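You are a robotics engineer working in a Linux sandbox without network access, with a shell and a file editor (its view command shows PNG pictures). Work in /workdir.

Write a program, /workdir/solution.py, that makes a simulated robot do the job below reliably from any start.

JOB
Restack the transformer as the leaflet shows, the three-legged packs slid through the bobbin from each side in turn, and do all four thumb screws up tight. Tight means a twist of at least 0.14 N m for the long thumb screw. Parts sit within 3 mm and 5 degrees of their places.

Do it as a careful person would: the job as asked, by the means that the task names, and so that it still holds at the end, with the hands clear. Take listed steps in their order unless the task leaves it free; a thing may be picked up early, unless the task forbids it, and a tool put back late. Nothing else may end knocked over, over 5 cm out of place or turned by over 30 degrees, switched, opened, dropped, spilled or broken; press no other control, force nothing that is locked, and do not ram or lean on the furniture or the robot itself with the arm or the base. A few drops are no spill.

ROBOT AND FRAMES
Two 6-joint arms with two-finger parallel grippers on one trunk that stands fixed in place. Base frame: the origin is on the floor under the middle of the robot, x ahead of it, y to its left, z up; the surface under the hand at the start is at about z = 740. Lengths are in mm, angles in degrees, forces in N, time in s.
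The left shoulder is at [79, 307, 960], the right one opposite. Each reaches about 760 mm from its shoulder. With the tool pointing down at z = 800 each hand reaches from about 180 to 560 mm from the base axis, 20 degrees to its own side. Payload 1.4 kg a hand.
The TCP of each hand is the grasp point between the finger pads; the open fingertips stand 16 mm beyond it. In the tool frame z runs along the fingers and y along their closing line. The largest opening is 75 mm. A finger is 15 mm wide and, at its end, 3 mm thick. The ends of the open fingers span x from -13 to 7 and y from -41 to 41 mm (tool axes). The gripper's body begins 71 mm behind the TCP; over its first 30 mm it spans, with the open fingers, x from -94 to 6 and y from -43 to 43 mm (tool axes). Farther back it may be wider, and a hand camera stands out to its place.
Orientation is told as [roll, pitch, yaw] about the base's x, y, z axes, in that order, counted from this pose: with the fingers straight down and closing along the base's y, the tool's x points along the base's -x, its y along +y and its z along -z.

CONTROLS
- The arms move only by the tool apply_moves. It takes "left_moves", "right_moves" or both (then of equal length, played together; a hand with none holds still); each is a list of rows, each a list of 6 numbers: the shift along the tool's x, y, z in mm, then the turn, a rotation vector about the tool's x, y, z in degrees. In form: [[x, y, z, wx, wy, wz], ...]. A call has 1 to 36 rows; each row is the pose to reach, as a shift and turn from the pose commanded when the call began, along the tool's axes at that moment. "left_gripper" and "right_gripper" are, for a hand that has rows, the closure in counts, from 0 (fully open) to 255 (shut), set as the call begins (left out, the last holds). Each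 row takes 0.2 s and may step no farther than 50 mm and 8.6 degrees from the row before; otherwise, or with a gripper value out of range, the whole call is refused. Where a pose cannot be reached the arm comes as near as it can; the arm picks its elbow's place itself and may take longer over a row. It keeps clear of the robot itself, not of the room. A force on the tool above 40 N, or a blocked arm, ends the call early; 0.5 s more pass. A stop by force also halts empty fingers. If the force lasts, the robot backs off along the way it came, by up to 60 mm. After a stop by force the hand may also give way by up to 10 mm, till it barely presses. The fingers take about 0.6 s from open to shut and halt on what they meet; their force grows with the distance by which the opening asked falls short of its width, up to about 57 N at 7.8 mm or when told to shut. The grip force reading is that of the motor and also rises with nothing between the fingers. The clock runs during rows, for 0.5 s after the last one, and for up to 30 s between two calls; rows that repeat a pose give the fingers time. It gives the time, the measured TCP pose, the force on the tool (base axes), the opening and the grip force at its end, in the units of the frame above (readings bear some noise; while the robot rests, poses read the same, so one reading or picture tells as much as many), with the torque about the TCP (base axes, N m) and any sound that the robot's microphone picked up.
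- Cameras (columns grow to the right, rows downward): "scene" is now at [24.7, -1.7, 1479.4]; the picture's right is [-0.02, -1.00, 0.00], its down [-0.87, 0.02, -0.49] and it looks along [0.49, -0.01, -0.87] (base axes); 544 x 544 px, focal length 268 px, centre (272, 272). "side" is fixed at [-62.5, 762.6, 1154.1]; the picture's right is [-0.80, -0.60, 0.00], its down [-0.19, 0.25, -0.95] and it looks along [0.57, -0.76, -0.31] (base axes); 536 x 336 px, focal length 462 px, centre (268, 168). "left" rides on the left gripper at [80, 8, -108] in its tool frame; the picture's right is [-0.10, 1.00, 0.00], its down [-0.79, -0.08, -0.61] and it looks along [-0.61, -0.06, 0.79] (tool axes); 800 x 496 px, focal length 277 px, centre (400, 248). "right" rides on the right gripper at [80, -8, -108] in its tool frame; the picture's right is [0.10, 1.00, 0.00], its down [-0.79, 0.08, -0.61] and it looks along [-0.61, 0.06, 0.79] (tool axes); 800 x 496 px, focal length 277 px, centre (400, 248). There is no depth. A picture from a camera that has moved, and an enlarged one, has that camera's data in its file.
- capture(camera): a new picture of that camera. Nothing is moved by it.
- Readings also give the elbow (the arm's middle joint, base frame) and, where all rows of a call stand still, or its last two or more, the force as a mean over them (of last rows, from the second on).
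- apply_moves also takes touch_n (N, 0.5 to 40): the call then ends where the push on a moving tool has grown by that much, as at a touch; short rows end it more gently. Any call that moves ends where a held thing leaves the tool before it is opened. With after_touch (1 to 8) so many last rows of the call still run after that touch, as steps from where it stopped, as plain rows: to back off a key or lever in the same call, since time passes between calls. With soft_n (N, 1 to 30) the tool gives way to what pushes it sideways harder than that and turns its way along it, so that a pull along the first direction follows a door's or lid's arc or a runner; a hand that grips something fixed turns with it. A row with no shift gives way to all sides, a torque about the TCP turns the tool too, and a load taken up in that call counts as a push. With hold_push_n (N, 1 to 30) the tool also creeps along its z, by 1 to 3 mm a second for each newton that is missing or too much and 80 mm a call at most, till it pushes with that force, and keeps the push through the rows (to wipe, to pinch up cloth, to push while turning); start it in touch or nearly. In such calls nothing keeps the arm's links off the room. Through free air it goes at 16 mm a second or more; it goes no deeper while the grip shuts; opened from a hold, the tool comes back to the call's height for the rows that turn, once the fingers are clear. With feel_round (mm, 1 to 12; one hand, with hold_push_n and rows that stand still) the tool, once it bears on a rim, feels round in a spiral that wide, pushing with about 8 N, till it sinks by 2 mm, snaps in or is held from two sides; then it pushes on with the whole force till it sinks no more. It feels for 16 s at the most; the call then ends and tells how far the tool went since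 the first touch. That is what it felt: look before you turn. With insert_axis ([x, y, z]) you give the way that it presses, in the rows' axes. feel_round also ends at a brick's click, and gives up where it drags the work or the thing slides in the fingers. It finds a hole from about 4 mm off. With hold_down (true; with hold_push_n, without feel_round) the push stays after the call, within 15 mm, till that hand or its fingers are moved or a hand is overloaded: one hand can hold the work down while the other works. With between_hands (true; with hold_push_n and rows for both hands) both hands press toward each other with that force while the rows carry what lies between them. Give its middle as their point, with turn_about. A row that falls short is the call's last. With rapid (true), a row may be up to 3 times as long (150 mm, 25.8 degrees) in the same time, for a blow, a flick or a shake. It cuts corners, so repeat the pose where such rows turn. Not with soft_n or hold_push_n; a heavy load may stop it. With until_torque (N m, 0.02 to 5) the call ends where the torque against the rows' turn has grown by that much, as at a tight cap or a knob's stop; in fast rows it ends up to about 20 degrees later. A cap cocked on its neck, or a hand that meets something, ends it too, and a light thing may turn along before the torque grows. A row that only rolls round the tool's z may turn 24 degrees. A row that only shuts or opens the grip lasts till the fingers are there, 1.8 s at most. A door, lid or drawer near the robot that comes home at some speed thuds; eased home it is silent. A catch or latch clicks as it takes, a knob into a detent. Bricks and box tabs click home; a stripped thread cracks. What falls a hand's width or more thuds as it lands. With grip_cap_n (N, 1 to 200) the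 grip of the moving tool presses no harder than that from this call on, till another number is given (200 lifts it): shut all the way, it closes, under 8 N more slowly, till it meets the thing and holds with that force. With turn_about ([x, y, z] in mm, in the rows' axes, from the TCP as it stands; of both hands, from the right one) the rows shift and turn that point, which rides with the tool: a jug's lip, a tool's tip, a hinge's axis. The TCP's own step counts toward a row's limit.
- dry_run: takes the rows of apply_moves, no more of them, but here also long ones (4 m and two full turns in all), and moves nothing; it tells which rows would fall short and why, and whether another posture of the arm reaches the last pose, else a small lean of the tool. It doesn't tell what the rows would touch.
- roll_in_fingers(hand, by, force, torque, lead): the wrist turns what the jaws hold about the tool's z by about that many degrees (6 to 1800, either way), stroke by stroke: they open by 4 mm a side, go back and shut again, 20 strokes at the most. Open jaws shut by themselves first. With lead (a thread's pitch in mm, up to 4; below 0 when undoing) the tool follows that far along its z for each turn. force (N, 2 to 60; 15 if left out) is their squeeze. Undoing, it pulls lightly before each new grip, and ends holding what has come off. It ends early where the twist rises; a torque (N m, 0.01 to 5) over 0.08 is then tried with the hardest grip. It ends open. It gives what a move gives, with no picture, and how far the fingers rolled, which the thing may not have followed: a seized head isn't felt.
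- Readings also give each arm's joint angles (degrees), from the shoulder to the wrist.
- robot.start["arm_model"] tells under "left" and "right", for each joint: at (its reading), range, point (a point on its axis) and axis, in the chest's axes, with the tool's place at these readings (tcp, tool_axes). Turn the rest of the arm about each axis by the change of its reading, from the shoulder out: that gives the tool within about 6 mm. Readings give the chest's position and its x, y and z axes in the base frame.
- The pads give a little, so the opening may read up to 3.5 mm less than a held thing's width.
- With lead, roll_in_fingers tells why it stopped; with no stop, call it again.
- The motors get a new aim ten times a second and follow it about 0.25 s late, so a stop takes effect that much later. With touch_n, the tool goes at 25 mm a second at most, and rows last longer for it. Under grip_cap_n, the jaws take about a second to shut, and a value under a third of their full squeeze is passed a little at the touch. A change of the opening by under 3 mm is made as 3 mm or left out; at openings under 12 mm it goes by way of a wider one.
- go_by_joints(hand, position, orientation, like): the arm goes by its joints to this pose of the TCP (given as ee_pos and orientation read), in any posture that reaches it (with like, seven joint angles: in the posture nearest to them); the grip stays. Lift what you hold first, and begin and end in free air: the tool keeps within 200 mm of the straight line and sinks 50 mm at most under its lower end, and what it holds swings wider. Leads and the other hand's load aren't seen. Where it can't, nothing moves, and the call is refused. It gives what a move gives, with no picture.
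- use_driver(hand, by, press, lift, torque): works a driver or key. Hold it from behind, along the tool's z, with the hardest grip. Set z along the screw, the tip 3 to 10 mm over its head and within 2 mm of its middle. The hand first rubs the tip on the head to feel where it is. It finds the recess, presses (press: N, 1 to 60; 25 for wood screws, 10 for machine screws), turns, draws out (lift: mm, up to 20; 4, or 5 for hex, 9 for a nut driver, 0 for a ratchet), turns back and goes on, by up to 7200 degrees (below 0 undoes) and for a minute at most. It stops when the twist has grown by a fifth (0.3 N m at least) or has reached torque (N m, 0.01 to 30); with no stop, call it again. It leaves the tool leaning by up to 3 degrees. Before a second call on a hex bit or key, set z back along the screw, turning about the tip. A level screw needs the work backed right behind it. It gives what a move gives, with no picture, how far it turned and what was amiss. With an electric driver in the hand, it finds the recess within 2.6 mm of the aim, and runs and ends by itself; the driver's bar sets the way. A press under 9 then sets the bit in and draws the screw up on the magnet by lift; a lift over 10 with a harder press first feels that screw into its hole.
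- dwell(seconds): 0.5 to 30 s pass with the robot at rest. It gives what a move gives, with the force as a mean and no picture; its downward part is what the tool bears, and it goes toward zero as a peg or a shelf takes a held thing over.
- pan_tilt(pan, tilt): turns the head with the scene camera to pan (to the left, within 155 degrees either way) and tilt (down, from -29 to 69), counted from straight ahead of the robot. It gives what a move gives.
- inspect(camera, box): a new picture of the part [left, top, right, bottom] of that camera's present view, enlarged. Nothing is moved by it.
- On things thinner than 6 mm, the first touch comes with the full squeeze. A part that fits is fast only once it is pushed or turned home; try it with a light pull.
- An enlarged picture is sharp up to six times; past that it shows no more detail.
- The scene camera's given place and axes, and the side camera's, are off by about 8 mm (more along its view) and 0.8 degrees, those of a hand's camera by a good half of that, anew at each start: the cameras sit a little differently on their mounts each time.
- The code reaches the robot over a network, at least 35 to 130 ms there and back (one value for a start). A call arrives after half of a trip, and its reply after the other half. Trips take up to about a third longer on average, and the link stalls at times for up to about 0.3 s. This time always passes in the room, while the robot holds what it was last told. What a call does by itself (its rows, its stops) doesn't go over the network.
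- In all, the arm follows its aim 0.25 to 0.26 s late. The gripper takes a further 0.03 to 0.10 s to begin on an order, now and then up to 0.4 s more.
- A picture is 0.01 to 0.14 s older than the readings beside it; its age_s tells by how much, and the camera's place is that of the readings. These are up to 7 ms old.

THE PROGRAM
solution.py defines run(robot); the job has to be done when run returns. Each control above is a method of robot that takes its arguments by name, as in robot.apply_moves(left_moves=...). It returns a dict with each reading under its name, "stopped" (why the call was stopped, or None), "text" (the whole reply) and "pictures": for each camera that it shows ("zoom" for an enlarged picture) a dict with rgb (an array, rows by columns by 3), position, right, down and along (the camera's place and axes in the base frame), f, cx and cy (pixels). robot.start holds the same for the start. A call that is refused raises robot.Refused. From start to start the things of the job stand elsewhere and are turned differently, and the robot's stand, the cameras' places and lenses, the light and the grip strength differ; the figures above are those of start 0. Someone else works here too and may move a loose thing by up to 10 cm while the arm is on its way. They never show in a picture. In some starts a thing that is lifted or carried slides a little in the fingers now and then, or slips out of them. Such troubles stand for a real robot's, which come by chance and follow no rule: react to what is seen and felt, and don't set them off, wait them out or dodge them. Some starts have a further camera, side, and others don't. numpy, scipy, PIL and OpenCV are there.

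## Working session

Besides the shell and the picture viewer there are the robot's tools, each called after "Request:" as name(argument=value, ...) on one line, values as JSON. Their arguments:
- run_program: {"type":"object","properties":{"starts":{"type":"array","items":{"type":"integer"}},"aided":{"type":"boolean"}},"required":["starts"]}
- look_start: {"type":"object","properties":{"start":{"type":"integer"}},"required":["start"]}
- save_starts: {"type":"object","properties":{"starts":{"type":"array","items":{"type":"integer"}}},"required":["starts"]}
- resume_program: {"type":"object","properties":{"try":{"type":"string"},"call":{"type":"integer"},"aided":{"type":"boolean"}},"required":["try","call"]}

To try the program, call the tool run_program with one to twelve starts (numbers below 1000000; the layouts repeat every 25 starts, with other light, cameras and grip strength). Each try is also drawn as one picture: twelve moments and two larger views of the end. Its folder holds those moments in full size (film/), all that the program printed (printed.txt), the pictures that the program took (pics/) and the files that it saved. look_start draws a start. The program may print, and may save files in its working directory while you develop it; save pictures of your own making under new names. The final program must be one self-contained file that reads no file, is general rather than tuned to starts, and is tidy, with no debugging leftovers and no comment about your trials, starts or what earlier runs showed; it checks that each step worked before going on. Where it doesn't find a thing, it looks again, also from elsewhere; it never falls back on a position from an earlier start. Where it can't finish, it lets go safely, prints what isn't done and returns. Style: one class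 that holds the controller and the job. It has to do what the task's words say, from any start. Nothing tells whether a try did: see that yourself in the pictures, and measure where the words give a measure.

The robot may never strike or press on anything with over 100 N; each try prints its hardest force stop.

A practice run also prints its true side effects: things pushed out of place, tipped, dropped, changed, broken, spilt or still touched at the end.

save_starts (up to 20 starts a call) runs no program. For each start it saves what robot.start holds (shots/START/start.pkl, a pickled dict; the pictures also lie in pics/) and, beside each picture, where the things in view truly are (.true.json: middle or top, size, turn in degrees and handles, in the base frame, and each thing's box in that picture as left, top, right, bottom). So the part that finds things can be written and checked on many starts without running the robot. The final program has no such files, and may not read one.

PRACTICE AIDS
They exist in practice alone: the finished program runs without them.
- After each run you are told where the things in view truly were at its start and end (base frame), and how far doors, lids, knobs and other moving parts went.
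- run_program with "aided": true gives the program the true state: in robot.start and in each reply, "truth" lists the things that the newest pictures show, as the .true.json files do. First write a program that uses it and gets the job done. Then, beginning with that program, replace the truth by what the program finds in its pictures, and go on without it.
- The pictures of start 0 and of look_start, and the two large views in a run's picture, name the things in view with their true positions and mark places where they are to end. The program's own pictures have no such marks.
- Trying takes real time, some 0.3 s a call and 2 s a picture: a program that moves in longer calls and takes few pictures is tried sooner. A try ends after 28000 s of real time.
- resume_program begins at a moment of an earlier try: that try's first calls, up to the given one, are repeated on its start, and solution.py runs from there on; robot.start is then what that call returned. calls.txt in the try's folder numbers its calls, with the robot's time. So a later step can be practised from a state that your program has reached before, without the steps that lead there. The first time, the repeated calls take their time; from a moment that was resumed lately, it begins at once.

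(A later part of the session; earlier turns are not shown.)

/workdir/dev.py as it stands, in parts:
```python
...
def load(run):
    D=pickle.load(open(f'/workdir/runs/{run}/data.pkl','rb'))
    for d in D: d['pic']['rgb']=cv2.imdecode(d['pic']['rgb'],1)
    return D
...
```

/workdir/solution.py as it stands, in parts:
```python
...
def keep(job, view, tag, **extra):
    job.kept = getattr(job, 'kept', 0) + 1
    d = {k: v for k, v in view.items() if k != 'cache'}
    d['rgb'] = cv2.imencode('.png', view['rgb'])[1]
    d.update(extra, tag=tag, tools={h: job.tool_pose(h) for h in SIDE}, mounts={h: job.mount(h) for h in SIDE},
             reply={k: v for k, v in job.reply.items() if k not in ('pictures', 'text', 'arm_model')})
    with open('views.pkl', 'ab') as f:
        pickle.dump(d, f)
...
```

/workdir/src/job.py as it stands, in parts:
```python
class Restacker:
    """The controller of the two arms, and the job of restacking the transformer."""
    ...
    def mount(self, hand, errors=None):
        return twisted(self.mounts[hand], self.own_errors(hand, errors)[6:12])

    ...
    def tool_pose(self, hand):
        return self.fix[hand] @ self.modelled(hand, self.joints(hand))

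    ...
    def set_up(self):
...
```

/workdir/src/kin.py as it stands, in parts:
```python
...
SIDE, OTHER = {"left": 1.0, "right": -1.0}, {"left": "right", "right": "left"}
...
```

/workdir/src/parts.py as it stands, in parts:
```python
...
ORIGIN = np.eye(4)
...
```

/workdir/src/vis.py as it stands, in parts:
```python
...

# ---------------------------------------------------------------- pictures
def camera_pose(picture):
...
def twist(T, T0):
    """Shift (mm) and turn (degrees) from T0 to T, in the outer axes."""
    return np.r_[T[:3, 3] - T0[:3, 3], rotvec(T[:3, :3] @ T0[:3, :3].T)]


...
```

```bash
cd /workdir && head -12 runs/007_start8/calls.txt | cut -c1-200; cat > src/devtail.py <<'EOF'


# ---- development only
import time, pickle, traceback, os
np.set_printoptions(precision=2, suppress=True, linewidth=200)
_LOG = open('log.txt', 'w')
_T0 = time.time()
_S = {'calls': 0, 'clock': 0.0, 'truth': {}, 'kept': 0}
def log(*a):
    print('[%4d c%4d t%4d cpu%4d]' % (time.time() - _T0, _S['calls'], _S['clock'], time.process_time()), *a, file=_LOG, flush=True)
def keep(job, view, tag, **extra):
    _S['kept'] += 1
    d = {k: v for k, v in view.items() if k != 'cache'}
    d['rgb'] = cv2.imencode('.jpg', view['rgb'], [cv2.IMWRITE_JPEG_QUALITY, 96])[1]
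    d.update(extra, tag=tag, call=_S['calls'], tools={h: job.tool_pose(h) for h in SIDE}, mounts={h: job.mount(h) for h in SIDE},
             things=[_flat(t) for t in job.things], held=None if job.held is None else _flat(job.held), truth=_S.get('last_truth'), foot=_S.get('foot'),
             reply={k: v for k, v in job.reply.items() if k not in ('pictures', 'text', 'arm_model', 'truth')})
    with open('views.pkl', 'ab') as f:
        pickle.dump(d, f)
def _flat(t):
    return dict(t, kind=[k is t['kind'] for k in KINDS].index(True))
class Counted:
    def __init__(self, robot):
        self._r, self.start, self.Refused = robot, robot.start, robot.Refused
        for t in robot.start.get('truth', []):
            if 'board' in t['name']:
                _S['foot'] = np.array([t['centre'][0] + 10, t['centre'][1], 774.0])
    def __getattr__(self, name):
        f = getattr(self._r, name)
        def call(**k):
            _S['calls'] += 1
            r = f(**k)
            _S['clock'] = r.get('clock', _S['clock'])
            if r.get('truth'):
                _S['last_truth'] = r['truth']
            for line in r.get('text', '').split('\n'):
                if any(w in line.lower() for w in ('sound', 'heard', 'thud', 'click', 'crack')):
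                    log('SOUND', line[:200])
            return r
        return call
def truths(near=None, radius=60):
    out = []
    for t in _S.get('last_truth') or []:
        p = np.array(t['centre']) - _S.get('foot', 0)
        if 'board' not in t['name'] and (near is None or np.linalg.norm(p - near) < radius):
            out.append('%s %s y%s t%s' % (t['name'][:7], p.round(1), t.get('yaw'), t.get('tilt')))
    return out
def checkpoint(job, name):
    d = {k: v for k, v in job.__dict__.items() if k not in ('robot', 'things', 'held', 'rails')}
    d['reply'] = {k: v for k, v in job.reply.items() if k not in ('pictures',)}
    d['lenses'] = {c: dict(v, rgb=v['rgb'].shape) for c, v in job.lenses.items()}
    d['things'] = [_flat(t) for t in job.things]
    d['held'] = None if job.held is None else [t is job.held for t in job.things].index(True)
    d['rails'] = [([k['rails'] is m for k in KINDS].index(True), T) for m, T in job.rails]
    pickle.dump((d, dict(_S)), open('state_%04d_%s.pkl' % (_S['calls'], name), 'wb'))
    log('CHECKPOINT', name)
def restore(robot, path):
    d, s = pickle.load(open(path, 'rb'))
    job = Restacker.__new__(Restacker)
    job.__dict__.update(d)
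    _S.update(s)
    job.robot = robot
    job.lenses = {c: dict(v, rgb=np.zeros(v['rgb'], np.uint8)) for c, v in d['lenses'].items()}
    job.things = [dict(t, kind=KINDS[t['kind']]) for t in d['things']]
    job.held = None if d['held'] is None else job.things[d['held']]
    job.rails = [(KINDS[k]['rails'], T) for k, T in d['rails']]
    return job
def run(robot):
    robot = Counted(robot)
    try:
        job = restore(robot, RESUME) if RESUME else Restacker(robot)
        main(job)
    except Exception:
        log(traceback.format_exc())
        print(traceback.format_exc()[-400:])
EOF
cat > build.sh <<'EOF'
#!/bin/bash
# usage: build.sh main_file [state.pkl]
cd /workdir
cat src/kin.py src/vis.py src/parts.py src/job.py $(ls src/job2.py src/job3.py 2>/dev/null) src/devtail.py $1 > solution.py
if [ -n "$2" ]; then echo "RESUME = '$(realpath $2)'" >> solution.py; else echo "RESUME = None" >> solution.py; fi
python3 -m py_compile solution.py && python3 -m pyflakes solution.py 2>/dev/null
true
EOF
chmod +x build.sh
cat > exp/m1.py <<'EOF'
def main(job):
    job.set_up()
    for t in job.things: log(t['kind']['name'], twist(t['T'], ORIGIN))
    log(job.errors)
    checkpoint(job, 'setup')
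EOF
./build.sh exp/m1.py; python3 -m pyflakes --version
```

```text
1 0.8 s go_by_joints
2 2.5 s apply_moves
3 3.3 s go_by_joints
4 5.5 s apply_moves
5 9.2 s apply_moves
6 9.3 s inspect
7 11.8 s apply_moves
8 11.9 s inspect
9 14.0 s apply_moves
10 14.1 s inspect
11 17.1 s apply_moves
12 17.2 s inspect
python3.13: No module named pyflakes
```

Request:
run_program(starts=[0], aided=true)

```text
start 0: the program ran to its end; ended at 85 s after 45 calls; force stops 0; side effects: none; picture: runs/009_start0/film.png
truly, at the start (base frame, mm): wound bobbin middle [403.0, 68.0, 779.0], turned -15.0 degrees; straight core pack middle [415.0, 285.0, 763.0], turned -90.0 degrees; three-legged core pack middle [415.0, -135.0, 763.0], turned -90.0 degrees; straight core pack middle [415.0, -225.0, 763.0], turned -90.0 degrees; three-legged core pack middle [415.0, 195.0, 763.0], turned 90.0 degrees; straight core pack middle [520.0, 285.0, 763.0], turned -90.0 degrees; three-legged core pack middle [520.0, -135.0, 763.0], turned -90.0 degrees; straight core pack middle [520.0, -225.0, 763.0], turned -90.0 degrees; three-legged core pack middle [520.0, 195.0, 763.0], turned 90.0 degrees; clamp bracket middle [506.0, -349.0, 759.0], turned -158.0 degrees; clamp bracket middle [526.0, 440.0, 754.0], turned 172.0 degrees; long thumb screw middle [669.0, -81.0, 753.0], turned 0.0 degrees; long thumb screw middle [645.0, -159.0, 758.0], turned -40.0 degrees; long thumb screw middle [659.0, -13.0, 754.0], turned -26.0 degrees; long thumb screw middle [588.0, -223.0, 758.0], turned -163.0 degrees; transformer parts board middle [500.0, 30.0, 766.0], turned -90.0 degrees
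truly, at the end (base frame, mm): wound bobbin middle [403.0, 68.0, 779.0], turned -15.0 degrees; straight core pack middle [415.0, 285.0, 763.0], turned -90.0 degrees; three-legged core pack middle [415.0, -135.0, 763.0], turned -90.0 degrees; straight core pack middle [415.0, -225.0, 763.0], turned -90.0 degrees; three-legged core pack middle [415.0, 195.0, 763.0], turned 90.0 degrees; straight core pack middle [520.0, 285.0, 763.0], turned -90.0 degrees; three-legged core pack middle [520.0, -135.0, 763.0], turned -90.0 degrees; straight core pack middle [520.0, -225.0, 763.0], turned -90.0 degrees; three-legged core pack middle [520.0, 195.0, 763.0], turned 90.0 degrees; clamp bracket middle [506.0, -349.0, 759.0], turned -158.0 degrees; clamp bracket middle [526.0, 440.0, 754.0], turned 172.0 degrees; long thumb screw middle [669.0, -81.0, 753.0], turned 0.0 degrees; long thumb screw middle [645.0, -159.0, 758.0], turned -40.0 degrees; long thumb screw middle [659.0, -13.0, 754.0], turned -26.0 degrees; long thumb screw middle [588.0, -223.0, 758.0], turned -163.0 degrees; khaki work shorts middle [478.0, -694.0, 775.0], its own corners (two of the hem, then the upper outer ends) [[465.0, -742.0, 741.0], [586.0, -734.0, 741.0], [595.0, -626.0, 744.0], [447.0, -602.0, 743.0]], the middle of its top edge [551.0, -673.0, 741.0], 17% lying open
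```

```bash
cd /workdir && cat runs/009_start0/log.txt; ls runs/009_start0; tail -3 runs/009_start0/calls.txt
```

```text
[   7 c   7 t   6 cpu   0] foot [493.49  -7.12 774.  ] 0.7709421223172359
[  12 c  15 t   6 cpu   1] survey 0.6812838443874675 [ 0.23  0.08 -0.69 -0.07  0.1  -0.02]
[  13 c  15 t   6 cpu   2]   found bobbin 0.8 [-105.19   38.36    1.81   -0.16   -0.15   75.24]
[  17 c  15 t   6 cpu   6]   found three-legged pack 0.92 [ -94.43 -166.13  -12.08   -0.17    0.01  179.97]
[  17 c  15 t   6 cpu   6]   found three-legged pack 0.89 [-94.95 165.85 -10.98   0.14  -0.1   -0.12]
[  17 c  15 t   6 cpu   6]   found three-legged pack 0.82 [ 11.28 166.25 -12.6    0.46  -0.08  -0.12]
[  17 c  15 t   6 cpu   6]   found three-legged pack 0.8 [  10.61 -165.88  -11.97   -0.07    0.45  180.  ]
[  20 c  15 t   6 cpu   9]   found straight pack 0.87 [ 10.74 255.69 -11.69  -2.99  -0.07  -0.06]
[  20 c  15 t   6 cpu   9]   found straight pack 0.82 [-94.17 255.98 -12.11  -4.43  -0.17  -0.21]
[  20 c  15 t   6 cpu   9]   found straight pack 0.81 [  10.47 -255.57  -11.76    2.53   -0.21    0.22]
[  20 c  15 t   6 cpu   9]   found straight pack 0.74 [ -95.22 -255.4   -10.75   -2.13   -0.31    0.03]
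[  21 c  15 t   6 cpu  10]   found bracket 0.83 [  -2.03 -378.39  -21.48   -0.68   -1.43  111.76]
[  21 c  15 t   6 cpu  10]   found bracket 0.75 [ 18.99 409.98 -27.01 -11.21   9.45  81.2 ]
[  25 c  15 t   6 cpu  14]   found thumb screw 0.68 [ 139.07 -126.4   -12.4    84.28   30.81 -118.04]
[  25 c  15 t   6 cpu  14]   found thumb screw 0.65 [ 124.25  -50.29  -12.73  101.54   12.39 -134.09]
[  25 c  15 t   6 cpu  14]   found thumb screw 0.57 [  82.69 -226.95  -13.05  -58.94   64.57   69.04]
[  43 c  18 t  26 cpu  14] left fingers 0.81 [-3.11 -6.53  6.37  0.36 -0.23 -0.42]
[  47 c  20 t  27 cpu  14] left fingers 0.64 [-2.87 -6.5   5.88  0.36 -0.26 -0.45]
[  48 c  21 t  27 cpu  15] left sight 0.67 [ 7.82  2.19 -1.02  0.75  0.8   2.06] [-31.  34.  79.  41.  94.   9.]
[  52 c  23 t  31 cpu  15] left sight 0.72 [ 0.18 -0.5   4.92 -0.21 -0.41  0.07] [-56.  55.  65.  50.  49.  31.]
[  60 c  25 t  37 cpu  16] left sight 0.81 [-2.7  -1.49 -2.94 -0.4   0.44 -0.48] [-20.  63.  39.  73.  96. -85.]
[  65 c  27 t  43 cpu  16] left sight 0.74 [ 0.24 -0.41  1.2  -0.1  -0.26 -0.32] [-28.  57.  47.  69. 113.  68.]
[  72 c  29 t  48 cpu  17] left sight 0.72 [ 1.49  2.04 -1.82 -0.05  0.18  0.33] [-16.  32. 115.  -4. 106. -87.]
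[  83 c  33 t  58 cpu  17] right fingers 0.82 [ 0.36 -0.54 -0.42  0.06  0.12  0.4 ]
[  85 c  35 t  60 cpu  17] right fingers 0.64 [ 0.62 -0.56 -0.96  0.08  0.07  0.43]
[  87 c  36 t  60 cpu  18] right sight 0.68 [-2.8   9.69  2.42  2.44  1.01 -0.81] [36. 43. 64. 47. 89. -4.]
[  92 c  38 t  64 cpu  18] right sight 0.67 [0.33 1.14 0.02 0.3  0.03 0.12] [ 22.  24. 119.  -3.  77.  93.]
[ 100 c  40 t  71 cpu  19] right sight 0.69 [-1.1   0.9   1.31  0.04 -0.34 -0.31] [ 45.  30. 122. -14.  92. -99.]
[ 104 c  42 t  74 cpu  20] right sight 0.68 [-0.55  1.71  0.05  0.06 -0.06  0.36] [  32.   35.   92.   29.   66. -102.]
[ 113 c  44 t  80 cpu  20] right sight 0.83 [-0.6  -1.18 -0.68 -0.02  0.39  0.37] [22. 56. 55. 57. 74. 93.]
[ 118 c  45 t  85 cpu  20] bobbin [-105.19   38.36    1.81   -0.16   -0.15   75.24]
[ 118 c  45 t  85 cpu  20] three-legged pack [ -94.43 -166.13  -12.08   -0.17    0.01  179.97]
[ 118 c  45 t  85 cpu  20] three-legged pack [-94.95 165.85 -10.98   0.14  -0.1   -0.12]
[ 118 c  45 t  85 cpu  20] three-legged pack [ 11.28 166.25 -12.6    0.46  -0.08  -0.12]
[ 118 c  45 t  85 cpu  20] three-legged pack [  10.61 -165.88  -11.97   -0.07    0.45  180.  ]
[ 118 c  45 t  85 cpu  20] straight pack [ 10.74 255.69 -11.69  -2.99  -0.07  -0.06]
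[ 118 c  45 t  85 cpu  20] straight pack [-94.17 255.98 -12.11  -4.43  -0.17  -0.21]
[ 118 c  45 t  85 cpu  20] straight pack [  10.47 -255.57  -11.76    2.53   -0.21    0.22]
[ 118 c  45 t  85 cpu  20] straight pack [ -95.22 -255.4   -10.75   -2.13   -0.31    0.03]
[ 118 c  45 t  85 cpu  20] bracket [  -2.03 -378.39  -21.48   -0.68   -1.43  111.76]
[ 118 c  45 t  85 cpu  20] bracket [ 18.99 409.98 -27.01 -11.21   9.45  81.2 ]
[ 118 c  45 t  85 cpu  20] thumb screw [ 139.07 -126.4   -12.4    84.28   30.81 -118.04]
[ 118 c  45 t  85 cpu  20] thumb screw [ 124.25  -50.29  -12.73  101.54   12.39 -134.09]
[ 118 c  45 t  85 cpu  20] thumb screw [  82.69 -226.95  -13.05  -58.94   64.57   69.04]
[ 118 c  45 t  85 cpu  20] [ 8.79 -6.26 -1.06 -0.08  0.12 -0.16 -0.07 -0.1   0.73 -1.41  1.44  1.66  2.39  6.02 -6.33 -0.51  0.2   0.39  0.41  0.18 -0.12  0.54  0.03 -0.09  0.38  0.42  1.81 -1.55 -0.27 -0.16  1.24 -0.09 -0.21
 -0.42 -0.   -0.05  0.19  0.19]
[ 118 c  45 t  85 cpu  20] CHECKPOINT setup
calls.txt
film
film.png
log.txt
pics
printed.txt
solution.py
state_0045_setup.pkl
views.pkl
43 80.8 s apply_moves
44 81.0 s inspect
45 85.3 s apply_moves
```

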